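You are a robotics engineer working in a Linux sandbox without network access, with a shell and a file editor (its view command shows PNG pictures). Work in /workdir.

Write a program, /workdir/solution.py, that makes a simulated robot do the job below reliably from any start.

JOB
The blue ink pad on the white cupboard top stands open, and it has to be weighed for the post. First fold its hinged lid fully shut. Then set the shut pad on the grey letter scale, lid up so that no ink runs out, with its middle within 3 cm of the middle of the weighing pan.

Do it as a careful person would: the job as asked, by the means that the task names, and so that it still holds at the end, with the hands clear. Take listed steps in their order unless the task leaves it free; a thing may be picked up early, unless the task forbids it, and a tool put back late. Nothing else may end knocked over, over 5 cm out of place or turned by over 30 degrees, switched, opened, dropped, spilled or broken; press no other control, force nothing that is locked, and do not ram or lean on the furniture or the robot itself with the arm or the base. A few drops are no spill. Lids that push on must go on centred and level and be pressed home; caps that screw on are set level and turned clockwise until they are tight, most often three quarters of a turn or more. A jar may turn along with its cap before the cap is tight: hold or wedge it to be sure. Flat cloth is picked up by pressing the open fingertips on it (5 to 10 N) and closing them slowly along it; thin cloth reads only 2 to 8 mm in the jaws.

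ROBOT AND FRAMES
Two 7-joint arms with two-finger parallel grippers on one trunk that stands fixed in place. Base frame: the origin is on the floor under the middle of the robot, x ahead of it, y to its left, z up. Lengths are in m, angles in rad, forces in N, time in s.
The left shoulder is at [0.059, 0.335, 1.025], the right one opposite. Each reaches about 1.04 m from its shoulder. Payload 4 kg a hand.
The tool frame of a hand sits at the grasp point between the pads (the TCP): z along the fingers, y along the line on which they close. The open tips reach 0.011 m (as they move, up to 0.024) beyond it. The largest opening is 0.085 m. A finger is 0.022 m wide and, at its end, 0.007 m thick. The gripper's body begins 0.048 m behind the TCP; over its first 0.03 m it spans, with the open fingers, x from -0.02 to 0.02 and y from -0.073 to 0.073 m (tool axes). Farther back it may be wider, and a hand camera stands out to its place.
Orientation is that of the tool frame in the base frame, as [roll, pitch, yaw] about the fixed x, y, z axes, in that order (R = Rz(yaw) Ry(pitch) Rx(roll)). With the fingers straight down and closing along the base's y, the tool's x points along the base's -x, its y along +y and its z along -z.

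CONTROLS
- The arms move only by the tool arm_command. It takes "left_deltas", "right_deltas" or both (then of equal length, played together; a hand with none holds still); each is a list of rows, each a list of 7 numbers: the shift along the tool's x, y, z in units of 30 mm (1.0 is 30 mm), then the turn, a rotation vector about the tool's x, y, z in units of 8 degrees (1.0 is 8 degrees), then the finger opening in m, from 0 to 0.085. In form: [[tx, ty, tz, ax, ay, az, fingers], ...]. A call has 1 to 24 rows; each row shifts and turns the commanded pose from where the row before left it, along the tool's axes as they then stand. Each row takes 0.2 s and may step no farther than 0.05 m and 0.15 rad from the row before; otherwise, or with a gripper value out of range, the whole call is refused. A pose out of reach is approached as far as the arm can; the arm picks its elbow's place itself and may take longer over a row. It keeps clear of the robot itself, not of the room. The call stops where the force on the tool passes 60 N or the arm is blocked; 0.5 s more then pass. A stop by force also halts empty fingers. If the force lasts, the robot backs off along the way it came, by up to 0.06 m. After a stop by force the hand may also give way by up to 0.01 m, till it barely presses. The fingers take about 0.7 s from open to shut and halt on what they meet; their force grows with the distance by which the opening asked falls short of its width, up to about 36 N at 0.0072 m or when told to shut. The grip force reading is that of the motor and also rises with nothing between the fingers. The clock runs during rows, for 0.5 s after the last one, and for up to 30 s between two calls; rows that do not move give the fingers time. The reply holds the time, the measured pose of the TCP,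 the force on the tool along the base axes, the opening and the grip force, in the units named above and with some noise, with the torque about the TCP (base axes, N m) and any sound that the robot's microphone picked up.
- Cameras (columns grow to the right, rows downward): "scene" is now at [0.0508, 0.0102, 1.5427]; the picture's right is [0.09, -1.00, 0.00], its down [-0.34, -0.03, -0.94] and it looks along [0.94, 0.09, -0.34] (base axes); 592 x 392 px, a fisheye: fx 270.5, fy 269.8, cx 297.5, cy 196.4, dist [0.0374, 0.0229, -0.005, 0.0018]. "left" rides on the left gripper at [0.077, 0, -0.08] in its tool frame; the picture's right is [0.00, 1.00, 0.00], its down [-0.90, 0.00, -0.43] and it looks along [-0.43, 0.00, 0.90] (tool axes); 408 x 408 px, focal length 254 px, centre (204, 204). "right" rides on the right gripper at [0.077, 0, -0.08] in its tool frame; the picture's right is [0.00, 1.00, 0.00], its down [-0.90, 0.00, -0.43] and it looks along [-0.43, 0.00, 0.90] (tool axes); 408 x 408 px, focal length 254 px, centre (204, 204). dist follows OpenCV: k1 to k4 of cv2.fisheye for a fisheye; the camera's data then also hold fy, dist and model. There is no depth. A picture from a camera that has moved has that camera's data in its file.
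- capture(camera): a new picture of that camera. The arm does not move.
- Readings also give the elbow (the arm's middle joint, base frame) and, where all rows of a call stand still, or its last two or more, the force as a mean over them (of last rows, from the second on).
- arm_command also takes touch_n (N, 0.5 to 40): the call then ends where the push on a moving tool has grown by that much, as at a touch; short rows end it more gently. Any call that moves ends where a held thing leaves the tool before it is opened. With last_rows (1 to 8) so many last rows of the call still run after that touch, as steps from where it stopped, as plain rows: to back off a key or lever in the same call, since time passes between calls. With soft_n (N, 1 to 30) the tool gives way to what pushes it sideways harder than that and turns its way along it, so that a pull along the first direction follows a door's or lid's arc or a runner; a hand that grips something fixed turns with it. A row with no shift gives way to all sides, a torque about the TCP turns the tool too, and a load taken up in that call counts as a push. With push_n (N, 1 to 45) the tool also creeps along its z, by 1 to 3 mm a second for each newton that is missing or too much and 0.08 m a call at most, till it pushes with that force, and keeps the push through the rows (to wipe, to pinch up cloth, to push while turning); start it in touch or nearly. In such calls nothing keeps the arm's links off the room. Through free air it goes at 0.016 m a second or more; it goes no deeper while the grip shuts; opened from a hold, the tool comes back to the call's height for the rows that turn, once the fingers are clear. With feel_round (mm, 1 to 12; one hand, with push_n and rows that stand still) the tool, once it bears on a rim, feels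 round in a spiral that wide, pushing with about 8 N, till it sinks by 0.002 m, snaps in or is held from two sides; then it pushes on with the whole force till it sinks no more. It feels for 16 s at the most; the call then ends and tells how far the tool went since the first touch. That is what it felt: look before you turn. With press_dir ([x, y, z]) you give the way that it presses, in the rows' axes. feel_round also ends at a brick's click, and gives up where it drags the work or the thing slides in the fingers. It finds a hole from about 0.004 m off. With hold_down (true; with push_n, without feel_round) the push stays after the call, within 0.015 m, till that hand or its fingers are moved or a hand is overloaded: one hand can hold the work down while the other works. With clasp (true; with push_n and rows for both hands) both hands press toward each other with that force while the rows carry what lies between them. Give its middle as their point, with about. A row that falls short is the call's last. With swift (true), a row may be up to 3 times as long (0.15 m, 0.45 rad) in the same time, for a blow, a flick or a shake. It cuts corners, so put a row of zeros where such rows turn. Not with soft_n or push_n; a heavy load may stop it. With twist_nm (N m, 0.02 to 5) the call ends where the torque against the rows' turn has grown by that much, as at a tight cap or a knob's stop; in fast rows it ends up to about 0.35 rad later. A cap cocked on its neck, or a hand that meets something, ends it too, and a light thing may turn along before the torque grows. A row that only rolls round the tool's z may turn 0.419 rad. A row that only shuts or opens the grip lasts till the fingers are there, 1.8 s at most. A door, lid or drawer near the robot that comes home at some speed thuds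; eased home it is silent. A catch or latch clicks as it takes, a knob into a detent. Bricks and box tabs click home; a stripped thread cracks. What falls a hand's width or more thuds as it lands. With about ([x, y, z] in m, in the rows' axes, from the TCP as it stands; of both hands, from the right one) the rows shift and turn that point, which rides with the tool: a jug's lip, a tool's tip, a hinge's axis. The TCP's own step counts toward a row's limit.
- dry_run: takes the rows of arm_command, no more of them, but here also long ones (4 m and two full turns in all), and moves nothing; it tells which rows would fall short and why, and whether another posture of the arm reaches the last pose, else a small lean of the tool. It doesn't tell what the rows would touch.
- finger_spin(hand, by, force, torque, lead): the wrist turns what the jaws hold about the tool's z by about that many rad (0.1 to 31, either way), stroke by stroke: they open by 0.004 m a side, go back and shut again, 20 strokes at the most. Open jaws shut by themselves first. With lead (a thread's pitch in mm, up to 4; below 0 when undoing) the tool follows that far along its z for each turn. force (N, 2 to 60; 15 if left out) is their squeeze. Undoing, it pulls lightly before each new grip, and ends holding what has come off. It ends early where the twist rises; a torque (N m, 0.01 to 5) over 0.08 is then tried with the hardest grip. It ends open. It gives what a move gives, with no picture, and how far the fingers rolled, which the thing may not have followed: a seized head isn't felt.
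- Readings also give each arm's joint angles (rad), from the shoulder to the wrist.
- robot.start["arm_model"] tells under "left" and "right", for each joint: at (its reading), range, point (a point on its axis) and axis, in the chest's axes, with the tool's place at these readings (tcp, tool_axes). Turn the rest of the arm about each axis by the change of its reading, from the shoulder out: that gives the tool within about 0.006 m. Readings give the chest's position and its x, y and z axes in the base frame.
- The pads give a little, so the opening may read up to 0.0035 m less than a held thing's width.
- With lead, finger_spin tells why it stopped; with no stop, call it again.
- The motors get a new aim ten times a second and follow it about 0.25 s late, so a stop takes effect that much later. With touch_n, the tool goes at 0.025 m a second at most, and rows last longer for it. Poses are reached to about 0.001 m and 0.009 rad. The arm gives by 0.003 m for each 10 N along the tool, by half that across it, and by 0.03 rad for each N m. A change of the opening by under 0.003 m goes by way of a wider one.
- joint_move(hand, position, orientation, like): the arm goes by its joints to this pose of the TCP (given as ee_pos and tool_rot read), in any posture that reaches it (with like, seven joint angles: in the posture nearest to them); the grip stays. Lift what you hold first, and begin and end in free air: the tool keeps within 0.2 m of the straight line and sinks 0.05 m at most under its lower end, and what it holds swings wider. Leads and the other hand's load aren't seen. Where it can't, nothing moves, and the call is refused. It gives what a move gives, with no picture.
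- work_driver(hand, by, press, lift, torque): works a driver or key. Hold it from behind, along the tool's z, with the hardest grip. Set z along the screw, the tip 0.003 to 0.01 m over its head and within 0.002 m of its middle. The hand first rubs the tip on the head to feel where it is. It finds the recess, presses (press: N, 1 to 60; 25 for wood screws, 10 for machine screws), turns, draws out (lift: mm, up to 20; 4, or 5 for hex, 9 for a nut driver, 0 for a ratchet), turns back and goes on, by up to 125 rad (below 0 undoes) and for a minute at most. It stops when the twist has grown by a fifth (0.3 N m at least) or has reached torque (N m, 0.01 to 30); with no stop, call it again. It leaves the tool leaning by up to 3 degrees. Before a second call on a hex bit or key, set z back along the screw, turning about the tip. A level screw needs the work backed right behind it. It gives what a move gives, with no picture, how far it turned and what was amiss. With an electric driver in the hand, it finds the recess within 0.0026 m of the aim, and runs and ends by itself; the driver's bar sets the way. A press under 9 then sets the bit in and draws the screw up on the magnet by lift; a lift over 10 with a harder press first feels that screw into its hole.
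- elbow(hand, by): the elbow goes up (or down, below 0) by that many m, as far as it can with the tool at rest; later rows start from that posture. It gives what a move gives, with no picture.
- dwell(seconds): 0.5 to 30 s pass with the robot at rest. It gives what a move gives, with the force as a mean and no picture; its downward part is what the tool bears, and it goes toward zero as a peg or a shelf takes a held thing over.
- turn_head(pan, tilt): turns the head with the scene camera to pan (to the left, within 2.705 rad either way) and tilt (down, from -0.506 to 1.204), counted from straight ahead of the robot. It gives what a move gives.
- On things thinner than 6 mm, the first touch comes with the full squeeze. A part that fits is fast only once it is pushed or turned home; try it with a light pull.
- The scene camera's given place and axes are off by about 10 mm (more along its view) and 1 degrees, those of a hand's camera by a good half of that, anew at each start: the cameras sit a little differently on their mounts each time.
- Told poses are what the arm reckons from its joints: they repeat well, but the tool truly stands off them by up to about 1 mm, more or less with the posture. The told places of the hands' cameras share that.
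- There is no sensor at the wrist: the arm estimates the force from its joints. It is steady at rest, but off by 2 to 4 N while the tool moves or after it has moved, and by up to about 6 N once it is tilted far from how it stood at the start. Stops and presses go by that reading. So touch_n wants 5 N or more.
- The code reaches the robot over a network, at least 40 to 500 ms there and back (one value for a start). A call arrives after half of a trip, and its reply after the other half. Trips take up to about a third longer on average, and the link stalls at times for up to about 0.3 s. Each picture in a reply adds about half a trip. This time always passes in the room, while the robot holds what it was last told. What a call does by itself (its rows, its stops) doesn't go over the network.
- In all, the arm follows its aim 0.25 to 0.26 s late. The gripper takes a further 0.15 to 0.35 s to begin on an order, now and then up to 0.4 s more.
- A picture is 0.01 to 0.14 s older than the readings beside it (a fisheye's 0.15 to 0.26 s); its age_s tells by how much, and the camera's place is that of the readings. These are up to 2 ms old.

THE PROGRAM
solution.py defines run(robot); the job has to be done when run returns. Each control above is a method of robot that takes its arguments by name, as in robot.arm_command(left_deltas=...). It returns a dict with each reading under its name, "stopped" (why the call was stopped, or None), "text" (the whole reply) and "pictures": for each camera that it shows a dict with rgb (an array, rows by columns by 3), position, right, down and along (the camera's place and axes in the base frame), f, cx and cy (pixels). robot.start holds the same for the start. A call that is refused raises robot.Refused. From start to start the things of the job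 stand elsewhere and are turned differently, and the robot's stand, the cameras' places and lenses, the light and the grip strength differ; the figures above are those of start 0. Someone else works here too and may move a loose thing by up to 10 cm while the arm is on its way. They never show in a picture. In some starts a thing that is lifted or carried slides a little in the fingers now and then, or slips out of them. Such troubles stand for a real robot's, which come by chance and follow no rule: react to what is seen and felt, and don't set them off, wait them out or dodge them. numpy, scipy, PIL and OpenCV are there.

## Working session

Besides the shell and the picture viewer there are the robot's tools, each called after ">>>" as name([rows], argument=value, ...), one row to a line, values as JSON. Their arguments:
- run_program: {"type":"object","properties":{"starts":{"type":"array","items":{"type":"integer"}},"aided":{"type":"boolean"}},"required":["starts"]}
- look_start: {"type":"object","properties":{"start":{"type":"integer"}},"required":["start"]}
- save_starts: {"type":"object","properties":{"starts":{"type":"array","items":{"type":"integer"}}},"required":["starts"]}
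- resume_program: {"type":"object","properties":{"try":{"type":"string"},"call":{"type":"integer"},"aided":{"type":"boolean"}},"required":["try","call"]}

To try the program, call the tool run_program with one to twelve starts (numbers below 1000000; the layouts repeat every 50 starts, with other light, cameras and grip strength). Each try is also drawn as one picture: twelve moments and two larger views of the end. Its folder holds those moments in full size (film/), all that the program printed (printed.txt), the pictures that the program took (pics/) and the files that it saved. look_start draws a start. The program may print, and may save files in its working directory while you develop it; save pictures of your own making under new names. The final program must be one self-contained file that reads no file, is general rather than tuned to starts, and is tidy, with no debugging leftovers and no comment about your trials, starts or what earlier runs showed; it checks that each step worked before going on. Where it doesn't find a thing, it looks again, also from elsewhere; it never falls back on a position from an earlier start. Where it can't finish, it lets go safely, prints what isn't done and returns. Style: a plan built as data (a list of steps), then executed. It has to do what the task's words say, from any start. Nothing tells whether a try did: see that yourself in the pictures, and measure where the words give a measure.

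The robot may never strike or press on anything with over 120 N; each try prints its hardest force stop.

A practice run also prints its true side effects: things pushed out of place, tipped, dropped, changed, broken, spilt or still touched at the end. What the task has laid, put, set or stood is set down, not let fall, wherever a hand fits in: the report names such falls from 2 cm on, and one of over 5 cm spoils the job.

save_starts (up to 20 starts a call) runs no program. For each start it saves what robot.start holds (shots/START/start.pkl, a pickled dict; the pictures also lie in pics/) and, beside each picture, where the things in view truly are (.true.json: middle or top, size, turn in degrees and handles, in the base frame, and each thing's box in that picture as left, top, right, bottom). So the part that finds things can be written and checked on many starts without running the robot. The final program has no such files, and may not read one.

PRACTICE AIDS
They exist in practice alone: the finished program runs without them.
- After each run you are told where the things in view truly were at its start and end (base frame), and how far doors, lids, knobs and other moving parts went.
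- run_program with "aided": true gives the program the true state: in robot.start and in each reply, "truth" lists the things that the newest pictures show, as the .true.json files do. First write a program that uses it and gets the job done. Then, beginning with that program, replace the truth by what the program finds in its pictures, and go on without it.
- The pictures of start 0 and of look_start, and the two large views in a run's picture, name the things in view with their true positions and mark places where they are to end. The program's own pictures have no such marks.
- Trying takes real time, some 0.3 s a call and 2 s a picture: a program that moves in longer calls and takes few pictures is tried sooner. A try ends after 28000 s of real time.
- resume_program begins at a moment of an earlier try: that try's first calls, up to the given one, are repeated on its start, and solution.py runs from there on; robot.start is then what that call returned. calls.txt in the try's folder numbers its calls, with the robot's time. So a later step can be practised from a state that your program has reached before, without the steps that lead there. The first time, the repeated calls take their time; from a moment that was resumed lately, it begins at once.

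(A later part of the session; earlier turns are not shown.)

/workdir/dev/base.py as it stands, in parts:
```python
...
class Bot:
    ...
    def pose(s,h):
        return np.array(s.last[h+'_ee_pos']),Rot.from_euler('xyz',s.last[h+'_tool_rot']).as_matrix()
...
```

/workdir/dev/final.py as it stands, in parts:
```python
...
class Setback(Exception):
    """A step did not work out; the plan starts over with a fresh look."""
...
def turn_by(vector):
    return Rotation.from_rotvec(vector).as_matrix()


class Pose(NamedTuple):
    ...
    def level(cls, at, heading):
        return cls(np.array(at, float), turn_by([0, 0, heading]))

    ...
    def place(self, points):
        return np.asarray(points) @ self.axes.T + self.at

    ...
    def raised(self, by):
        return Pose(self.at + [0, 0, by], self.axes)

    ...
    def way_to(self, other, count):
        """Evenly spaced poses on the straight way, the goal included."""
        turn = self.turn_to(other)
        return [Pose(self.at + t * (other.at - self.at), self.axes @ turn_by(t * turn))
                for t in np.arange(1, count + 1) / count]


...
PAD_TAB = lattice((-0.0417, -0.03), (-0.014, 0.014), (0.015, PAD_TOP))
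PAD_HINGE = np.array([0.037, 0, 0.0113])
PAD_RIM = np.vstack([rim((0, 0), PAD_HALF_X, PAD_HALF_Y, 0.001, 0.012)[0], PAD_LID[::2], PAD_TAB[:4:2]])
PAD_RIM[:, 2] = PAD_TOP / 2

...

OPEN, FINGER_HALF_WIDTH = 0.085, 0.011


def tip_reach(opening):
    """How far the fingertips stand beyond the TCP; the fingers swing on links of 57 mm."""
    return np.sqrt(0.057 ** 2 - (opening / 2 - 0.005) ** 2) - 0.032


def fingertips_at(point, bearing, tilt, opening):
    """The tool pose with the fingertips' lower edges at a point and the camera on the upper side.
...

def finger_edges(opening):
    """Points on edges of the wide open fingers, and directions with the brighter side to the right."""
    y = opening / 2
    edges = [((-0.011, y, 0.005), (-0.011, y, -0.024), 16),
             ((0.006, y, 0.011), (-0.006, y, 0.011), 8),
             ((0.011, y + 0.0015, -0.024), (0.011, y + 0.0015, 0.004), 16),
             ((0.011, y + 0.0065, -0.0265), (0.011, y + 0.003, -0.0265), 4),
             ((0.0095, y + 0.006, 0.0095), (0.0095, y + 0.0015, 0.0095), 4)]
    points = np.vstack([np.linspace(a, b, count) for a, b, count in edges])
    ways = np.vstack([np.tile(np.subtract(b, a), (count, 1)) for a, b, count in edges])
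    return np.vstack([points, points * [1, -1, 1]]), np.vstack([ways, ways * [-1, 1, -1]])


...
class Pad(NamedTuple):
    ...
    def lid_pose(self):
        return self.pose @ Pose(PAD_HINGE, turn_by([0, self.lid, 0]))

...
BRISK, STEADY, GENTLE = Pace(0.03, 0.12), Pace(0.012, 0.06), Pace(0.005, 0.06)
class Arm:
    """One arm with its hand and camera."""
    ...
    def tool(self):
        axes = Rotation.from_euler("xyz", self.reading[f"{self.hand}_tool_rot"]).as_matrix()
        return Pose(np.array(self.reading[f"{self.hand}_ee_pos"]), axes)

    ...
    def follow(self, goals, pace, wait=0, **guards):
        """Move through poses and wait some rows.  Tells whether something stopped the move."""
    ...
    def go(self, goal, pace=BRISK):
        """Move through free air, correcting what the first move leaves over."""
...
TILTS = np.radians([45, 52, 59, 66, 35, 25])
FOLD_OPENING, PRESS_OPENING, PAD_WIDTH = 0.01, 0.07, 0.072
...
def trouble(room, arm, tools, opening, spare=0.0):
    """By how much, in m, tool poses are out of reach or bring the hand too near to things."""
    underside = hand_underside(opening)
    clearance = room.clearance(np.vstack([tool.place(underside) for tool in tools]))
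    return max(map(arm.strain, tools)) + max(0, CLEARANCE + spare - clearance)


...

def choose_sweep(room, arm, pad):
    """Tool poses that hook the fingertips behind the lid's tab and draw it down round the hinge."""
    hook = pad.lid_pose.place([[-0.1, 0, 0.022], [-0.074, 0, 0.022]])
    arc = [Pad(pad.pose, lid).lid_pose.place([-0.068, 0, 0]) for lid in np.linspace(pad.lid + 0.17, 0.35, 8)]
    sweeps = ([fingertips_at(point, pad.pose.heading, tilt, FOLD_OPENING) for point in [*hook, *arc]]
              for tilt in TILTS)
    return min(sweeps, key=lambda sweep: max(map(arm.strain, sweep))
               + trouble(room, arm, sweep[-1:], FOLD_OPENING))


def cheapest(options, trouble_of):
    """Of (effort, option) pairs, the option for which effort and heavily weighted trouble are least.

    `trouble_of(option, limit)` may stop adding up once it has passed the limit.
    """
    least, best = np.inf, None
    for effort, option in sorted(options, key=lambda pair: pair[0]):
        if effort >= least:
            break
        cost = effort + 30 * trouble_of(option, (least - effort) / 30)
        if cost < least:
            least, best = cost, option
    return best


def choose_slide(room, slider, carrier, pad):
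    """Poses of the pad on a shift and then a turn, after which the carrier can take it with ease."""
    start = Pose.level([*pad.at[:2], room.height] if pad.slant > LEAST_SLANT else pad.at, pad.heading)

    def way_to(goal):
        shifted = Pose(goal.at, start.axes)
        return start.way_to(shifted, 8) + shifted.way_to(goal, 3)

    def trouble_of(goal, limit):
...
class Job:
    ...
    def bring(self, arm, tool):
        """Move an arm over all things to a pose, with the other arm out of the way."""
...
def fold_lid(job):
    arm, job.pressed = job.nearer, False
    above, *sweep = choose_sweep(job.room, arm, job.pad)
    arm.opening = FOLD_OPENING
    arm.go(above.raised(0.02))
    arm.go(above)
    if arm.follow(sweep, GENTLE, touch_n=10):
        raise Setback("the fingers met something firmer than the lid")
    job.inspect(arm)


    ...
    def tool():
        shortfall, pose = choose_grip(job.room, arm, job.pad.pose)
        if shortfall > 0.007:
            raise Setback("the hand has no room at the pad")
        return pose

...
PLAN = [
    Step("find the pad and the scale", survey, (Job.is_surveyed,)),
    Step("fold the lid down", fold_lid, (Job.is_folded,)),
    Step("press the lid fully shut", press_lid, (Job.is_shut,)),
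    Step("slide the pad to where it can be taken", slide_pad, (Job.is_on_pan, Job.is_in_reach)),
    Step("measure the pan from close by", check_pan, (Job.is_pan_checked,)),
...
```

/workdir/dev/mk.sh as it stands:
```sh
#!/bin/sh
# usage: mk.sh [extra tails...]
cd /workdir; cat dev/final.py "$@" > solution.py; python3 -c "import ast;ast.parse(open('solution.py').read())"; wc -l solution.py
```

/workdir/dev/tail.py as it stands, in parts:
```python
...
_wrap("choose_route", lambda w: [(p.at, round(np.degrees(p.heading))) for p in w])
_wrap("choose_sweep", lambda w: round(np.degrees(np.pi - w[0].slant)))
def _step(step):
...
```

```bash
cd /workdir; grep -n "" runs/016_start75/log.txt | sed -n '/STEP fold/,$p' | grep -v "move left\|search_pad\|find_scale\|STEP find\|look .* left" | cut -c1-175 | sed 's/ q \[[^]]*\]//' | head -42; grep "truth" runs/016_start75/log.txt | awk '{$1="";$2="";$3="";$4="";print}' | uniq
```

```text
24:  35.5 STEP fold the lid down
25:  35.5   choose_sweep 45 0.0s
26:  39.8    move right [ 0.7166 -0.2474  0.9532] err 0.9mm 0.004 F [-0.3, 2.2, -0.9] w 0.0093  
27:  40.7    move right [ 0.7172 -0.2476  0.9336] err 1.2mm 0.006 F [-1.0, 2.9, -1.8] w 0.0093  
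28:  47.9    move right [ 0.6217 -0.2476  0.8577] err 0.7mm 0.005 F [-1.1, 1.7, -0.1] w 0.0093 {'touch_n': 10} 
29:  49.7    move right [ 0.6211 -0.2481  0.9378] err 0.9mm 0.002 F [-1.4, 2.3, -0.5] w 0.0849  
30:  50.7    move right [ 0.5894 -0.2563  0.939 ] err 0.6mm 0.008 F [0.0, 2.4, -0.4] w 0.0849  
31:  50.7 look 6 right ('truth', [0.744, -0.305, 0.807], 14.0, 0, 170.0)
32:  50.7   track_pad None fit 9.00 0.2s
33:  50.7 SETBACK Setback('the pad is not where it was expected')
37:  55.9    move right [ 0.6038 -0.1702  1.1647] err 0.8mm 0.003 F [-0.9, 1.8, 0.1] w 0.0849  
38:  55.9 look 8 right ('truth', [0.744, -0.305, 0.807], 14.0, 0, 170.0)
41:  59.2    move right [ 0.7158 -0.1708  1.1647] err 1.5mm 0.005 F [-1.5, 1.1, -1.4] w 0.0849  
42:  59.2 look 10 right ('truth', [0.744, -0.305, 0.807], 14.0, 0, 170.0)
45:  68.3    move right [ 0.6706 -0.3047  0.9348] err 2.1mm 0.009 F [-1.1, 0.8, -0.4] w 0.0849  
46:  69.1    move right [ 0.6698 -0.3075  0.9345] err 1.2mm 0.008 F [-1.8, 1.6, -0.8] w 0.0849  
47:  69.1 look 11 right ('truth', [0.744, -0.305, 0.807], 14.0, 0, 170.0)
48:  69.1   track_pad [ 0.7426 -0.3043  0.7985] hd 13.7 slant 0.0 lid 171.9 fit 0.41 0.1s
50:  69.1 STEP fold the lid down
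51:  69.1   choose_sweep 45 0.0s
52:  74.1    move right [ 0.8688 -0.2735  0.8479] err 0.8mm 0.006 F [-0.7, 1.4, -2.3] w 0.0099  
53:  75.0    move right [ 0.8677 -0.2743  0.8269] err 1.0mm 0.003 F [-0.1, 2.4, -0.1] w 0.0099  
54:  87.1    move right [ 0.7067 -0.3132  0.8592] err 0.7mm 0.003 F [-0.3, 2.5, 0.5] w 0.0099 {'touch_n': 10} 
55:  88.9    move right [ 0.707  -0.3128  0.9378] err 0.9mm 0.003 F [-0.5, 1.9, -0.7] w 0.0852  
56:  89.9    move right [ 0.672  -0.3069  0.9394] err 0.8mm 0.002 F [-1.3, 2.6, -1.0] w 0.0852  
57:  89.9 look 12 right ('truth', [0.721, -0.31, 0.807], 14.0, 0, 170.0)
58:  89.9   track_pad [ 0.7189 -0.3102  0.7988] hd 14.0 slant 0.0 lid 172.3 fit 0.40 0.1s
62:  96.0    move right [ 0.6055 -0.1694  1.1646] err 1.1mm 0.005 F [-1.1, 1.3, -0.9] w 0.0852  
63:  96.0 look 14 right ('truth', [0.721, -0.31, 0.807], 14.0, 0, 170.0)
66:  99.3    move right [ 0.715  -0.1708  1.1656] err 1.2mm 0.002 F [-1.3, 0.3, -0.2] w 0.0852  
67:  99.3 look 16 right ('truth', [0.721, -0.31, 0.807], 14.0, 0, 170.0)
70: 107.8    move right [ 0.6472 -0.3121  0.9362] err 0.9mm 0.010 F [-0.6, 1.0, -1.6] w 0.0852  
71: 107.8 look 17 right ('truth', [0.721, -0.31, 0.807], 14.0, 0, 170.0)
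72: 107.8   track_pad [ 0.7188 -0.3094  0.7985] hd 14.0 slant 0.0 lid 172.0 fit 0.41 0.1s
74: 107.8 STEP fold the lid down
75: 107.8   choose_sweep 45 0.0s
76: 112.5    move right [ 0.8436 -0.2766  0.8468] err 1.6mm 0.003 F [-1.5, 3.4, 0.1] w 0.0093  
77: 113.3    move right [ 0.844  -0.2781  0.8471] err 0.3mm 0.002 F [-1.7, 2.4, -0.8] w 0.0093  
78: 114.2    move right [ 0.8443 -0.2781  0.8279] err 0.6mm 0.002 F [0.2, 2.3, -0.8] w 0.0093  
79: 126.3    move right [ 0.6828 -0.3186  0.8595] err 1.0mm 0.006 F [-1.3, 2.7, 0.5] w 0.0093 {'touch_n': 10} 
80: 128.0    move right [ 0.6824 -0.318   0.9385] err 0.7mm 0.003 F [-1.1, 2.6, -1.0] w 0.0852  
81: 129.8    move right [ 0.6493 -0.312   0.939 ] err 0.8mm 0.006 F [-1.4, 1.9, -2.2] w 0.0852  
    ('truth', [0.678, -0.252, 0.807], 0.0, 0, 95.1)
    ('truth', [0.744, -0.305, 0.807], 14.0, 0, 170.0)
    ('truth', [0.721, -0.31, 0.807], 14.0, 0, 170.0)
    ('truth', [0.695, -0.317, 0.807], 14.0, 0, 170.0)
    ('truth', [0.668, -0.323, 0.807], 15.0, 0, 170.0)
    ('truth', [0.644, -0.33, 0.807], 15.0, 0, 170.0)
    ('truth', [0.617, -0.337, 0.807], 14.0, 0, 170.0)
    ('truth', [0.591, -0.343, 0.807], 14.0, 0, 170.0)
    ('truth', [0.567, -0.348, 0.807], 14.0, 0, 170.0)
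    ('truth', [0.541, -0.463, 0.007], 199.0, 0, 170.0)
```

View /workdir/runs/016_start75/film.png

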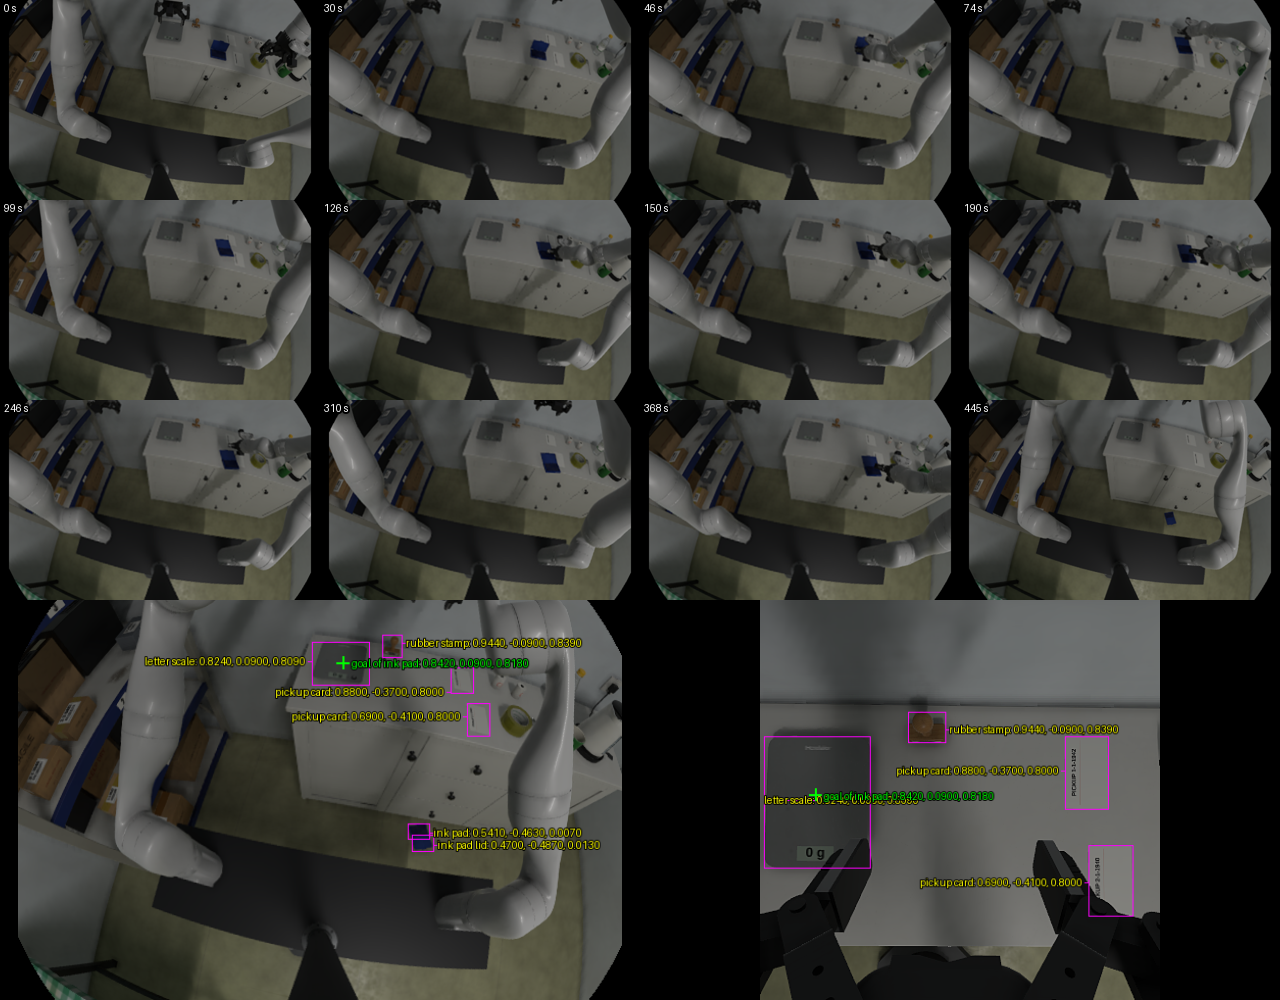

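```bash
cd /workdir; sed -n 17,27p runs/016_start75/calls.txt | cut -c1-160; echo; sed -n 17,27p runs/015_start54/calls.txt | cut -c1-160; ls runs/016_start75 runs/016_start75/pics | head -30
```

```text
17 35.5 s arm_command
18 35.7 s capture
19 39.8 s arm_command
20 40.7 s arm_command
21 46.1 s arm_command
22 47.9 s arm_command
23 49.7 s arm_command
24 50.7 s arm_command
25 50.8 s capture
26 53.1 s arm_command
27 53.2 s capture

17 37.4 s arm_command
18 38.2 s arm_command
19 43.6 s arm_command
20 45.4 s arm_command
21 47.1 s arm_command
22 48.6 s arm_command
23 48.7 s capture
24 50.9 s arm_command
25 51.0 s capture
26 53.4 s arm_command
27 53.5 s capture
runs/016_start75:
calls.txt
film
film.png
log.txt
pics
printed.txt
shots.pkl
solution.py

runs/016_start75/pics:
000_left.json
000_left.png
000_right.json
000_right.png
000_scene.json
000_scene.png
006_left.json
006_left.png
010_right.json
010_right.png
012_left.json
012_left.png
014_right.json
014_right.png
020_right.json
020_right.png
023_right.json
023_right.png
032_right.json
```

```bash
cd /workdir; cat > dev/tail_replay.py <<'E'

def run(robot):
    np.set_printoptions(precision=4, suppress=True)
    arm = Arm(robot, "right"); arm.opening = FOLD_OPENING
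    pad = Pad(Pose.level([0, 0, 0], 0), np.radians(95))
    def sweep_of(pad):
        hook = pad.lid_pose.place([[-0.1, 0, 0.022], [-0.074, 0, 0.022]])
        arc = [Pad(pad.pose, lid).lid_pose.place([-0.068, 0, 0]) for lid in np.linspace(pad.lid + 0.17, 0.35, 8)]
        return [fingertips_at(p, pad.pose.heading, TILTS[0], FOLD_OPENING) for p in [*hook, *arc]]
    sw = sweep_of(pad); d = arm.tool.at - sw[0].at
    def show():
        t = {x["name"]: x for x in robot.capture(camera="scene")["truth"]}
        p = t.get("ink pad"); print(round(arm.reading["clock"], 1), arm.tool.place([-.011, 0, tip_reach(.01)]), arm.reading["right_contact_force"], p and (p["centre"], p["yaw"], p["tilt"]), t.get("ink pad lid", {}).get("now"))
    show()
    for a, b in zip(sw[:5], sw[1:6]):
        for q in a.way_to(b, 3 if a is sw[0] else 2):
            arm.follow([Pose(q.at + d, arm.tool.axes)], GENTLE, touch_n=10); show()
E
dev/mk.sh dev/tail_replay.py
```

```text
1017 solution.py
```

>>> resume_program(try="016_start75", call=20, aided=true)

```text
start 75: the program ran to its end; ended at 55 s after 23 calls; force stops 0; side effects: none; picture: runs/017_start75/film.png
truly, at the start (base frame, m): ink pad lid middle [0.723, -0.252, 0.848], turned to 95.1 degrees (shut 0.0, open 170.0); ink pad middle [0.678, -0.252, 0.807], turned -90.0 degrees; letter scale pan top [0.842, 0.09, 0.818], turned -90.0 degrees; letter scale tare button middle [0.738, 0.035, 0.819], slid to -0.0 (shut 0.0, open 0.002); letter scale middle [0.824, 0.09, 0.809], turned -90.0 degrees; pickup card middle [0.69, -0.41, 0.8], turned 0.0 degrees
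truly, at the end (base frame, m): ink pad lid middle [0.725, -0.252, 0.847], turned to 98.7 degrees (shut 0.0, open 170.0); ink pad middle [0.678, -0.252, 0.807], turned -90.0 degrees; letter scale pan top [0.842, 0.09, 0.818], turned -90.0 degrees; pickup card middle [0.69, -0.41, 0.8], turned 0.0 degrees; pickup card middle [0.88, -0.37, 0.8], turned 0.0 degrees; letter scale tare button middle [0.738, 0.035, 0.819], slid to -0.0 (shut 0.0, open 0.002); new tape roll middle [0.708, -0.56, 0.824], turned 0.0 degrees; rubber stamp middle [0.944, -0.09, 0.839], turned -90.0 degrees; top supply cupboard drawer middle [0.722, -0.47, 0.63], slid to 0.0 (shut 0.0, open 0.308); letter scale middle [0.824, 0.09, 0.809], turned -90.0 degrees; teaspoon middle [0.698, -0.665, 0.807], turned 3.0 degrees
truly, parts that move: ink pad lid turns from 0 (shut) to 170 (open) degrees: 95.1 at the start, 95.1 to 98.7 on the way, 98.7 at the end; letter scale tare button slides from 0 (shut) to 2 (open) mm: -0 at the start, -0 to -0 on the way, -0 at the end; top supply cupboard drawer slides from 0 (shut) to 308 (open) mm: 0 at the start, 0 to 0 on the way, 0 at the end
40.7 [ 0.7271 -0.2476  0.9082] [-1.0, 2.9, -1.8] ([0.678, -0.252, 0.807], -90.0, 0) 95.1
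41.9 [ 0.7261 -0.2473  0.8988] [-2.2, 1.8, -0.7] ([0.678, -0.252, 0.807], -90.0, 0) 95.1
43.1 [ 0.7257 -0.2479  0.8906] [-1.8, 1.8, -0.6] ([0.678, -0.252, 0.807], -90.0, 0) 95.1
44.5 [ 0.7243 -0.2472  0.8827] [-1.7, 2.7, 0.2] ([0.678, -0.252, 0.807], -90.0, 0) 98.7
45.8 [ 0.7198 -0.2483  0.8795] [0.0, 1.9, -1.6] ([0.678, -0.252, 0.807], -90.0, 0) 98.7
47.0 [ 0.7132 -0.2471  0.876 ] [-0.9, 1.1, -0.4] ([0.678, -0.252, 0.807], -90.0, 0) 98.7
48.2 [ 0.7066 -0.2478  0.8773] [-0.2, 1.9, 0.2] ([0.678, -0.252, 0.807], -90.0, 0) 98.7
49.5 [ 0.6999 -0.2475  0.8784] [-0.5, 1.9, -0.5] ([0.678, -0.252, 0.807], -90.0, 0) 98.7
50.7 [ 0.6924 -0.2478  0.8782] [-0.1, 2.2, -0.3] ([0.678, -0.252, 0.807], -90.0, 0) 98.7
51.9 [ 0.685  -0.2477  0.8778] [-0.5, 1.8, -1.5] ([0.678, -0.252, 0.807], -90.0, 0) 98.7
53.2 [ 0.6789 -0.2482  0.8751] [-0.4, 2.1, -1.5] ([0.678, -0.252, 0.807], -90.0, 0) 98.7
54.4 [ 0.672  -0.247   0.8743] [-0.9, 1.9, -0.5] ([0.678, -0.252, 0.807], -90.0, 0) 98.7
```

>>> resume_program(try="015_start54", call=18, aided=true)

```text
start 54: the program ran to its end; ended at 50 s after 23 calls; force stops 0; side effects: none; picture: runs/018_start54/film.png
truly, at the start (base frame, m): ink pad lid middle [0.671, -0.162, 0.848], turned to 95.1 degrees (shut 0.0, open 170.0); ink pad middle [0.626, -0.162, 0.807], turned -90.0 degrees; letter scale pan top [0.791, 0.19, 0.818], turned -90.0 degrees; letter scale tare button middle [0.687, 0.135, 0.819], slid to -0.0 (shut 0.0, open 0.002); pickup card middle [0.69, -0.31, 0.8], turned 0.0 degrees; new tape roll middle [0.708, -0.46, 0.824], turned 0.0 degrees; letter scale middle [0.773, 0.19, 0.809], turned -90.0 degrees
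truly, at the end (base frame, m): ink pad lid middle [0.671, -0.162, 0.848], turned to 95.1 degrees (shut 0.0, open 170.0); ink pad middle [0.626, -0.162, 0.807], turned -90.0 degrees; letter scale pan top [0.791, 0.19, 0.818], turned -90.0 degrees; pickup card middle [0.69, -0.31, 0.8], turned 0.0 degrees; letter scale tare button middle [0.687, 0.135, 0.819], slid to -0.0 (shut 0.0, open 0.002); rubber stamp middle [0.893, 0.01, 0.839], turned -90.0 degrees; pickup card middle [0.88, -0.27, 0.8], turned 0.0 degrees; new tape roll middle [0.708, -0.46, 0.824], turned 0.0 degrees; letter scale middle [0.773, 0.19, 0.809], turned -90.0 degrees; top supply cupboard drawer middle [0.722, -0.37, 0.63], slid to 0.0 (shut 0.0, open 0.308)
truly, parts that move: ink pad lid turns from 0 (shut) to 170 (open) degrees: 95.1 at the start, 95.1 to 95.1 on the way, 95.1 at the end; letter scale tare button slides from 0 (shut) to 2 (open) mm: -0 at the start, -0 to -0 on the way, -0 at the end; top supply cupboard drawer slides from 0 (shut) to 308 (open) mm: 0 at the start, 0 to 0 on the way, 0 at the end
38.2 [ 0.6536 -0.1226  0.9087] [-3.4, 0.4, 2.1] ([0.626, -0.162, 0.807], -90.0, 0) 95.1
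39.3 [ 0.6524 -0.1223  0.8998] [-3.1, 0.3, 1.4] ([0.626, -0.162, 0.807], -90.0, 0) 95.1
40.4 [ 0.6522 -0.1221  0.8916] [-3.2, 1.2, 1.3] ([0.626, -0.162, 0.807], -90.0, 0) 95.1
41.5 [ 0.651  -0.1228  0.8823] [-3.5, 0.7, 1.5] ([0.626, -0.162, 0.807], -90.0, 0) 95.1
42.6 [ 0.6457 -0.1225  0.8804] [-3.5, -0.2, 1.4] ([0.626, -0.162, 0.807], -90.0, 0) 95.1
43.7 [ 0.6403 -0.1229  0.8764] [-3.1, -0.1, 1.5] ([0.626, -0.162, 0.807], -90.0, 0) 95.1
44.8 [ 0.633  -0.1226  0.8775] [-2.9, 0.0, 1.5] ([0.626, -0.162, 0.807], -90.0, 0) 95.1
45.9 [ 0.6264 -0.1219  0.8793] [-3.1, -0.4, 1.5] ([0.626, -0.162, 0.807], -90.0, 0) 95.1
47.0 [ 0.6185 -0.1229  0.8788] [-3.5, -0.6, 2.1] ([0.626, -0.162, 0.807], -90.0, 0) 95.1
48.1 [ 0.6117 -0.1227  0.8782] [-2.5, 0.7, 2.5] ([0.626, -0.162, 0.807], -90.0, 0) 95.1
49.2 [ 0.605  -0.1228  0.8758] [-2.7, 1.8, 1.4] ([0.626, -0.162, 0.807], -90.0, 0) 95.1
50.3 [ 0.5978 -0.1226  0.874 ] [-3.1, 1.4, 1.8] ([0.626, -0.162, 0.807], -90.0, 0) 95.1
```

```bash
cd /workdir; cat > dev/tail_replay.py <<'E'

def run(robot):
    np.set_printoptions(precision=4, suppress=True)
    arm = Arm(robot, "right"); arm.opening = FOLD_OPENING
    def show():
        t = {x["name"]: x for x in robot.capture(camera="scene")["truth"]}
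        p = t.get("ink pad"); print(round(arm.reading["clock"], 1), arm.tool.at, arm.width, p and (p["centre"], p["yaw"], p["tilt"]), t.get("ink pad lid", {}).get("now"))
    show()
E
dev/mk.sh dev/tail_replay.py
```

```text
1008 solution.py
```

>>> resume_program(try="016_start75", call=22, aided=true)

```text
start 75: the program ran to its end; ended at 48 s after 1 calls; force stops 0; side effects: none; picture: runs/019_start75/film.png
truly, at the start (base frame, m): ink pad lid middle [0.723, -0.252, 0.848], turned to 95.1 degrees (shut 0.0, open 170.0); ink pad middle [0.678, -0.252, 0.807], turned -90.0 degrees; letter scale pan top [0.842, 0.09, 0.818], turned -90.0 degrees; letter scale tare button middle [0.738, 0.035, 0.819], slid to -0.0 (shut 0.0, open 0.002); letter scale middle [0.824, 0.09, 0.809], turned -90.0 degrees; pickup card middle [0.69, -0.41, 0.8], turned 0.0 degrees
truly, at the end (base frame, m): ink pad lid middle [0.817, -0.287, 0.813], turned to 170.0 degrees (shut 0.0, open 170.0); ink pad middle [0.744, -0.305, 0.807], turned -76.0 degrees; letter scale pan top [0.842, 0.09, 0.818], turned -90.0 degrees; pickup card middle [0.69, -0.41, 0.8], turned 0.0 degrees; pickup card middle [0.88, -0.37, 0.8], turned 0.0 degrees; new tape roll middle [0.708, -0.56, 0.824], turned 0.0 degrees; top supply cupboard drawer middle [0.722, -0.47, 0.63], slid to 0.0 (shut 0.0, open 0.308); rubber stamp middle [0.944, -0.09, 0.839], turned -90.0 degrees; full paper roll middle [0.898, -0.52, 0.828], turned -90.0 degrees; letter scale middle [0.824, 0.09, 0.809], turned -90.0 degrees; teaspoon middle [0.698, -0.665, 0.807], turned 3.0 degrees
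truly, parts that move: ink pad lid turns from 0 (shut) to 170 (open) degrees: 95.1 at the start, 95.1 to 170 on the way, 170 at the end; letter scale tare button slides from 0 (shut) to 2 (open) mm: -0 at the start, -0 to -0 on the way, -0 at the end; top supply cupboard drawer slides from 0 (shut) to 308 (open) mm: 0 at the start, 0 to 0 on the way, 0 at the end
47.9 [ 0.6215 -0.2477  0.858 ] 0.0093 ([0.744, -0.305, 0.807], -76.0, 0) 170.0
```

>>> resume_program(try="016_start75", call=23, aided=true)

```text
start 75: the program ran to its end; ended at 50 s after 1 calls; force stops 0; side effects: none; picture: runs/020_start75/film.png
truly, at the start (base frame, m): ink pad lid middle [0.723, -0.252, 0.848], turned to 95.1 degrees (shut 0.0, open 170.0); ink pad middle [0.678, -0.252, 0.807], turned -90.0 degrees; letter scale pan top [0.842, 0.09, 0.818], turned -90.0 degrees; letter scale tare button middle [0.738, 0.035, 0.819], slid to -0.0 (shut 0.0, open 0.002); letter scale middle [0.824, 0.09, 0.809], turned -90.0 degrees; pickup card middle [0.69, -0.41, 0.8], turned 0.0 degrees
truly, at the end (base frame, m): ink pad lid middle [0.817, -0.287, 0.813], turned to 170.0 degrees (shut 0.0, open 170.0); ink pad middle [0.744, -0.305, 0.807], turned -76.0 degrees; letter scale pan top [0.842, 0.09, 0.818], turned -90.0 degrees; pickup card middle [0.69, -0.41, 0.8], turned 0.0 degrees; pickup card middle [0.88, -0.37, 0.8], turned 0.0 degrees; new tape roll middle [0.708, -0.56, 0.824], turned 0.0 degrees; rubber stamp middle [0.944, -0.09, 0.839], turned -90.0 degrees; top supply cupboard drawer middle [0.722, -0.47, 0.63], slid to 0.0 (shut 0.0, open 0.308); full paper roll middle [0.898, -0.52, 0.828], turned -90.0 degrees; letter scale middle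 [0.824, 0.09, 0.809], turned -90.0 degrees; teaspoon middle [0.698, -0.665, 0.807], turned 3.0 degrees
truly, parts that move: ink pad lid turns from 0 (shut) to 170 (open) degrees: 95.1 at the start, 95.1 to 170 on the way, 170 at the end; letter scale tare button slides from 0 (shut) to 2 (open) mm: -0 at the start, -0 to -0 on the way, -0 at the end; top supply cupboard drawer slides from 0 (shut) to 308 (open) mm: 0 at the start, 0 to 0 on the way, 0 at the end
49.7 [ 0.6212 -0.248   0.9381] 0.0849 ([0.744, -0.305, 0.807], -76.0, 0) 170.0
```

```bash
cd /workdir; cat > dev/jumps.py <<'E'
import sys,glob,re,numpy as np
for d in sorted(sum((glob.glob('runs/%s_*'%a) for a in sys.argv[1:]),[])):
    last=None; step=''
    for l in open(d+'/log.txt'):
        if 'STEP' in l: prev,step=step,l.split('STEP ')[1].split()[0]
        m=re.search(r'(?:track|search)_pad \[([^\]]*)\] hd (\S+) slant \S+ lid (\S+)',l)
        if m:
            p=np.array([*map(float,m.group(1).split()),float(m.group(2)),float(m.group(3))])
            if last is not None and np.linalg.norm((p-last)[:2])>.012 and step not in('slide','carry'): print(d,l[:6],prev,'->',step,np.round(p-last,3))
            last=p
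E
python3 dev/jumps.py 011 012 013 014
```

```text
runs/011_start52   54.5 find -> fold [ 5.00e-02 -2.30e-02 -0.00e+00 -1.00e-01 -9.51e+01]
runs/011_start52  135.7 carry -> find [ 0.002  0.022 -0.036  0.1    0.   ]
runs/012_start57   48.9 find -> fold [-6.30e-02 -1.10e-02  0.00e+00  9.00e-01 -9.51e+01]
runs/012_start59   33.5  -> find [ 1.5e-02  5.0e-03  4.3e-02  3.0e-01 -5.3e+00]
runs/012_start60   52.5 find -> fold [-8.2e-02 -2.9e-02  2.0e-03 -2.6e+00 -9.5e+01]
runs/012_start72   56.6 find -> fold [ 8.50e-02 -4.80e-02 -0.00e+00 -2.80e+00 -9.54e+01]
runs/012_start81   72.2 press -> find [ 0.07  -0.013 -0.001 -1.     0.   ]
runs/012_start86  144.3 carry -> find [ 0.015  0.07  -0.04   9.7    0.   ]
runs/012_start87  153.1 carry -> find [-0.     0.045 -0.026  5.5    0.   ]
runs/013_start51   51.5 find -> fold [-3.90e-02 -5.60e-02  0.00e+00  1.20e+00 -9.52e+01]
runs/013_start56   49.8 find -> fold [ 1.80e-02 -6.80e-02 -0.00e+00 -1.20e+00 -9.53e+01]
runs/013_start63   47.9 find -> fold [-5.00e-02  8.00e-03 -0.00e+00 -8.00e-01 -9.49e+01]
runs/014_start69   49.5 find -> fold [-5.90e-02 -7.00e-03  1.00e-03  9.00e-01 -9.52e+01]
runs/014_start73   84.9 slide -> find [ 6.8e-02  3.2e-02 -1.0e-03  1.5e+00  0.0e+00]
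runs/014_start77   51.8 find -> fold [ 9.60e-02  1.40e-02 -1.00e-03 -1.90e+00 -9.51e+01]
runs/014_start78   55.6 find -> fold [ 9.20e-02 -3.00e-02 -0.00e+00 -5.20e+00 -9.53e+01]
```

```bash
cd /workdir; python3 - <<'E'
p='dev/final.py'; s=open(p).read()
def rep(a,b):
    global s
    assert s.count(a)==1,(s.count(a),a); s=s.replace(a,b)
rep('''PAD_HINGE = np.array([0.037, 0, 0.0113])
''','''PAD_HINGE = np.array([0.037, 0, 0.0113])
LID_UPRIGHT, LID_STOP = np.radians([112, 170])
''')
rep('''OPEN, FINGER_HALF_WIDTH = 0.085, 0.011
''','''OPEN, FINGER_HALF_WIDTH, FINGER_THICKNESS = 0.085, 0.011, 0.007
''')
rep('''def finger_edges(opening):
''','''def lower_finger_at(point, bearing, roll):
    """The tool pose with the open hand rolled onto its side (roll: 1 or -1), the lower tip at a point."""
    axes = fingertips_at(point, bearing, 0.7, OPEN).axes @ turn_by([0, 0, roll * np.pi / 2])
    return Pose(point - axes @ [0, roll * (OPEN / 2 + FINGER_THICKNESS), tip_reach(OPEN)], axes)


def finger_edges(opening):
''')
i=s.index('def choose_sweep'); j=s.index('def cheapest')
s=s[:i]+'''def choose_sweep(room, arm, pad):
    """A finger opening, and tool poses that get behind the lid and draw it down round the hinge.

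    An upright lid is hooked at its tab.  One that lies far back is scooped up from the side.
    """
    pad, heading = pad._replace(lid=min(pad.lid, LID_STOP)), pad.pose.heading

    def arc(spot, start):
        return [Pad(pad.pose, lid).lid_pose.place(spot) for lid in np.linspace(start, 0.35, 8)]

    def hook(tilt):
        behind = pad.lid_pose.place([[-0.1, 0, 0.022], [-0.074, 0, 0.022]])
        return [fingertips_at(point, heading, tilt, FOLD_OPENING)
                for point in [*behind, *arc([-0.068, 0, 0], pad.lid + 0.17)]]

    def scoop(side, swing):
        beside = pad.lid_pose.place([-0.062, 0.075 * side, 0.018])
        return [lower_finger_at(point, heading - side * swing, -side)
                for point in [beside + [0, 0, 0.03], beside, *arc([-0.062, 0.04 * side, 0.018], pad.lid)]]

    if pad.lid < LID_UPRIGHT:
        opening, sweeps = FOLD_OPENING, map(hook, TILTS)
    else:
        opening, sweeps = OPEN, (scoop(side, swing) for swing in (0.9, 1.2, 0.6) for side in (-1, 1))

    def rating(sweep):
        lowest = min(sweep, key=lambda tool: tool.at[2])
        return max(map(arm.strain, sweep)) + trouble(room, arm, [lowest], opening)

    return opening, min(sweeps, key=rating)


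'''+s[j:]
rep('''    above, *sweep = choose_sweep(job.room, arm, job.pad)
    arm.opening = FOLD_OPENING
    arm.go(above.raised(0.02))
''','''    arm.opening, (above, *sweep) = choose_sweep(job.room, arm, job.pad)
    job.bring(arm, above.raised(0.02))
''')
open(p,'w').write(s)
t=open('dev/tail.py').read().replace('lambda w: round(np.degrees(np.pi - w[0].slant))','lambda w: (w[0], round(np.degrees(np.pi - w[1][0].slant)), w[1][0].axes[:, 2])'); open('dev/tail.py','w').write(t)
E
cat > dev/tail_open.py <<'E'

# ---- stress test: push the lid wide open first
_once = []
def _open_first(job, _act=PLAN[1].act):
    if not _once:
        _once.append(1); arm = job.nearer; arm.opening = FOLD_OPENING
        pts = job.pad.pose.place([[0.0, 0, 0.11], [0.0, 0, 0.06], [0.06, 0, 0.06], [0.06, 0, 0.11]])
        tools = [fingertips_at(p, job.pad.pose.heading, TILTS[1], FOLD_OPENING) for p in pts]
        job.bring(arm, tools[0]); arm.follow(tools[1:], GENTLE)
        raise Setback("opened on purpose")
    _act(job)
PLAN[1] = PLAN[1]._replace(act=_open_first)
PLAN[3:8] = []
E
dev/mk.sh dev/tail.py dev/tail_open.py
```

```text
1092 solution.py
```

>>> run_program(starts=[75,55,61,58], aided=true)

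```text
start 75: the program ran to its end; ended at 457 s after 217 calls; force stops 0; side effects: none; picture: runs/021_start75/film.png
truly, at the start (base frame, m): ink pad lid middle [0.723, -0.252, 0.848], turned to 95.1 degrees (shut 0.0, open 170.0); ink pad middle [0.678, -0.252, 0.807], turned -90.0 degrees; letter scale pan top [0.842, 0.09, 0.818], turned -90.0 degrees; letter scale tare button middle [0.738, 0.035, 0.819], slid to -0.0 (shut 0.0, open 0.002); letter scale middle [0.824, 0.09, 0.809], turned -90.0 degrees; pickup card middle [0.69, -0.41, 0.8], turned 0.0 degrees
truly, at the end (base frame, m): ink pad lid middle [0.666, -0.169, 0.813], turned to 170.0 degrees (shut 0.0, open 170.0); ink pad middle [0.617, -0.225, 0.807], turned -41.0 degrees; letter scale pan top [0.842, 0.09, 0.818], turned -90.0 degrees; pickup card middle [0.69, -0.41, 0.8], turned 0.0 degrees; letter scale tare button middle [0.738, 0.035, 0.819], slid to -0.0 (shut 0.0, open 0.002); pickup card middle [0.88, -0.37, 0.8], turned 0.0 degrees; top supply cupboard drawer middle [0.722, -0.47, 0.63], slid to 0.0 (shut 0.0, open 0.308); rubber stamp middle [0.944, -0.09, 0.839], turned -90.0 degrees; letter scale middle [0.824, 0.09, 0.809], turned -90.0 degrees
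truly, parts that move: ink pad lid turns from 0 (shut) to 170 (open) degrees: 95.1 at the start, 95.1 to 170 on the way, 170 at the end; letter scale tare button slides from 0 (shut) to 2 (open) mm: -0 at the start, -0 to -0 on the way, -0 at the end; top supply cupboard drawer slides from 0 (shut) to 308 (open) mm: 0 at the start, 0 to 0 on the way, 0 at the end
Could not fold the lid down: opened on purpose.
Could not fold the lid down: the check afterwards failed.
Could not fold the lid down: the check afterwards failed.
Could not fold the lid down: the check afterwards failed.
Could not fold the lid down: the check afterwards failed.
Could not fold the lid down: the check afterwards failed.
Could not fold the lid down: the check afterwards failed.
Could not fold the lid down: the check afterwards failed.
Could not fold the lid down: the check afterwards failed.
Could not fold the lid down: the check afterwards failed.
Not done: fold the lid down; press the lid fully shut; move the hands clear.

start 55: the program ran to its end; ended at 440 s after 233 calls; force stops 0; side effects: stamp was pushed out of place; picture: runs/021_start55/film.png
truly, at the start (base frame, m): ink pad lid middle [0.779, 0.011, 0.848], turned to 95.1 degrees (shut 0.0, open 170.0); ink pad middle [0.734, 0.011, 0.807], turned -90.0 degrees; letter scale pan top [0.806, 0.216, 0.818], turned -90.0 degrees; letter scale tare button middle [0.702, 0.161, 0.819], slid to -0.0 (shut 0.0, open 0.002); letter scale middle [0.788, 0.216, 0.809], turned -90.0 degrees
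truly, at the end (base frame, m): ink pad lid middle [0.771, -0.042, 0.813], turned to 170.0 degrees (shut 0.0, open 170.0); ink pad middle [0.707, -0.003, 0.807], turned -121.0 degrees; letter scale middle [0.788, 0.216, 0.809], turned -90.0 degrees; rubber stamp middle [0.908, -0.037, 0.839], turned -89.0 degrees; pickup card middle [0.74, -0.36, 0.8], turned 0.0 degrees; new tape roll middle [0.758, -0.51, 0.824], turned 0.0 degrees
truly, parts that move: ink pad lid turns from 0 (shut) to 170 (open) degrees: 95.1 at the start, 95.1 to 170 on the way, 170 at the end; letter scale tare button slides from 0 (shut) to 2 (open) mm: -0 at the start, -0 to -0 on the way, -0 at the end; top supply cupboard drawer slides from 0 (shut) to 308 (open) mm: 0 at the start, 0 to 0 on the way, 0 at the end
Could not fold the lid down: opened on purpose.
Could not fold the lid down: the fingers met something firmer than the lid.
Could not fold the lid down: the fingers met something firmer than the lid.
Could not fold the lid down: the check afterwards failed.
Could not fold the lid down: the check afterwards failed.
Could not fold the lid down: the check afterwards failed.
Could not fold the lid down: the check afterwards failed.
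Could not fold the lid down: the check afterwards failed.
Could not fold the lid down: the check afterwards failed.
Could not fold the lid down: the check afterwards failed.
Not done: fold the lid down; press the lid fully shut; move the hands clear.

start 61: the program ran to its end; ended at 462 s after 210 calls; force stops 0; side effects: none; picture: runs/021_start61/film.png
truly, at the start (base frame, m): ink pad lid middle [0.689, -0.201, 0.848], turned to 95.1 degrees (shut 0.0, open 170.0); ink pad middle [0.644, -0.201, 0.807], turned -90.0 degrees; letter scale pan top [0.756, 0.001, 0.818], turned -90.0 degrees; letter scale tare button middle [0.652, -0.054, 0.819], slid to -0.0 (shut 0.0, open 0.002); letter scale middle [0.738, 0.001, 0.809], turned -90.0 degrees; pickup card middle [0.69, -0.41, 0.8], turned 0.0 degrees
truly, at the end (base frame, m): ink pad lid middle [0.63, -0.113, 0.813], turned to 169.3 degrees (shut 0.0, open 170.0); ink pad middle [0.595, -0.179, 0.807], turned -27.0 degrees; letter scale pan top [0.756, 0.001, 0.818], turned -90.0 degrees; letter scale tare button middle [0.652, -0.054, 0.819], slid to -0.0 (shut 0.0, open 0.002); pickup card middle [0.69, -0.41, 0.8], turned 0.0 degrees; letter scale middle [0.738, 0.001, 0.809], turned -90.0 degrees; rubber stamp middle [0.858, -0.179, 0.839], turned -90.0 degrees; pickup card middle [0.88, -0.37, 0.8], turned 0.0 degrees; new tape roll middle [0.708, -0.56, 0.824], turned 0.0 degrees
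truly, parts that move: ink pad lid turns from 0 (shut) to 170 (open) degrees: 95.1 at the start, 95.1 to 170 on the way, 169.3 at the end; letter scale tare button slides from 0 (shut) to 2 (open) mm: -0 at the start, -0 to -0 on the way, -0 at the end; top supply cupboard drawer slides from 0 (shut) to 308 (open) mm: 0 at the start, 0 to 0 on the way, 0 at the end
Could not fold the lid down: opened on purpose.
Could not fold the lid down: the check afterwards failed.
Could not fold the lid down: the check afterwards failed.
Could not fold the lid down: the check afterwards failed.
Could not fold the lid down: the check afterwards failed.
Could not fold the lid down: the check afterwards failed.
Could not fold the lid down: the check afterwards failed.
Could not fold the lid down: the check afterwards failed.
Could not find the pad and the scale: the pad is not where it was expected.
Could not fold the lid down: the check afterwards failed.
Not done: fold the lid down; press the lid fully shut; move the hands clear.

start 58: the program ran to its end; ended at 283 s after 176 calls; force stops 0; side effects: none; picture: runs/021_start58/film.png
truly, at the start (base frame, m): ink pad lid middle [0.922, -0.237, 0.848], turned to 95.1 degrees (shut 0.0, open 170.0); ink pad middle [0.877, -0.237, 0.807], turned -90.0 degrees; letter scale pan top [0.903, 0.14, 0.818], turned -90.0 degrees; pickup card middle [0.79, -0.36, 0.8], turned 0.0 degrees; letter scale tare button middle [0.799, 0.085, 0.819], slid to -0.0 (shut 0.0, open 0.002)
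truly, at the end (base frame, m): ink pad lid middle [0.958, -0.237, 0.813], turned to 170.0 degrees (shut 0.0, open 170.0); ink pad middle [0.883, -0.238, 0.807], turned -90.0 degrees; letter scale pan top [0.903, 0.14, 0.818], turned -90.0 degrees; pickup card middle [0.982, -0.321, 0.8], turned -1.0 degrees; full paper roll middle [0.998, -0.47, 0.828], turned -90.0 degrees; pickup card middle [0.79, -0.36, 0.8], turned 0.0 degrees; rubber stamp middle [1.005, -0.04, 0.839], turned -90.0 degrees; new tape roll middle [0.808, -0.51, 0.824], turned 0.0 degrees; full paper roll middle [0.978, -0.56, 0.828], turned -60.0 degrees; top supply cupboard drawer middle [0.822, -0.42, 0.63], slid to 0.0 (shut 0.0, open 0.308); letter scale tare button middle [0.799, 0.085, 0.819], slid to -0.0 (shut 0.0, open 0.002); letter scale middle [0.885, 0.14, 0.809], turned -90.0 degrees
truly, parts that move: ink pad lid turns from 0 (shut) to 170 (open) degrees: 95.1 at the start, 95.1 to 170 on the way, 170 at the end; letter scale tare button slides from 0 (shut) to 2 (open) mm: -0 at the start, -0 to -0 on the way, -0 at the end; top supply cupboard drawer slides from 0 (shut) to 308 (open) mm: 0 at the start, 0 to 0 on the way, 0 at the end
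Could not fold the lid down: opened on purpose.
Could not press the lid fully shut: the pad is not where it was expected.
Could not press the lid fully shut: the pad is not where it was expected.
Could not fold the lid down: the right hand did not get where it was sent.
Could not press the lid fully shut: the pad is not where it was expected.
Could not press the lid fully shut: the pad is not where it was expected.
Could not press the lid fully shut: the pad is not where it was expected.
Could not fold the lid down: the right hand did not get where it was sent.
Could not press the lid fully shut: the pad is not where it was expected.
Could not fold the lid down: the right hand did not get where it was sent.
Not done: fold the lid down; press the lid fully shut; move the hands clear.
```

```bash
cd /workdir; for s in 75 55; do echo == $s; sed -n '/opened on purpose/,$p' runs/021_start$s/log.txt | sed -n '/STEP fold/,$p' | head -12 | cut -c1-200;  grep "truth" runs/021_start$s/log.txt | awk '{$1="";$2="";$3="";$4="";print}' | uniq | head -6; done; echo == 58;  sed -n '/opened on purpose/,$p' runs/021_start58/log.txt | grep -v "   move" | head -24 | cut -c1-150; grep -n "" runs/021_start75/calls.txt | sed -n 33,50p | tr '\n' ';'
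```

```text
== 75
    ('truth', [0.678, -0.252, 0.807], 0.0, 0, 95.1)
    ('truth', [0.679, -0.252, 0.807], 0.0, 0, 170.0)
    ('truth', [0.672, -0.241, 0.807], 9.0, 0, 170.0)
    ('truth', [0.664, -0.232, 0.807], 19.0, 0, 170.0)
    ('truth', [0.655, -0.224, 0.807], 28.0, 0, 170.0)
    ('truth', [0.645, -0.218, 0.807], 38.0, 0, 170.0)
== 55
    ('truth', [0.734, 0.011, 0.807], 0.0, 0, 95.1)
    ('truth', [0.752, 0.01, 0.807], 0.0, 0, 170.0)
    ('truth', [0.745, 0.003, 0.807], -10.0, 0, 170.0)
    ('truth', [0.736, -0.005, 0.807], -20.0, 0, 170.0)
    ('truth', [0.734, 0.007, 0.807], -11.0, 0, 170.0)
    ('truth', [0.726, -0.001, 0.807], -21.0, 0, 170.0)
== 58
33:33 69.2 s arm_command;34:34 69.5 s capture;35:35 74.7 s arm_command;36:36 75.8 s arm_command;37:37 76.7 s arm_command;38:38 82.2 s arm_command;39:39 87.6 s arm_command;40:40 88.6 s arm_command;41:41 92.0 s arm_command;42:42 92.2 s capture;43:43 95.2 s arm_command;44:44 96.0 s arm_command;45:45 96.2 s capture;46:46 99.1 s arm_command;47:47 100.7 s arm_command;48:48 100.8 s capture;49:49 102.3 s arm_command;50:50 102.5 s capture;
```

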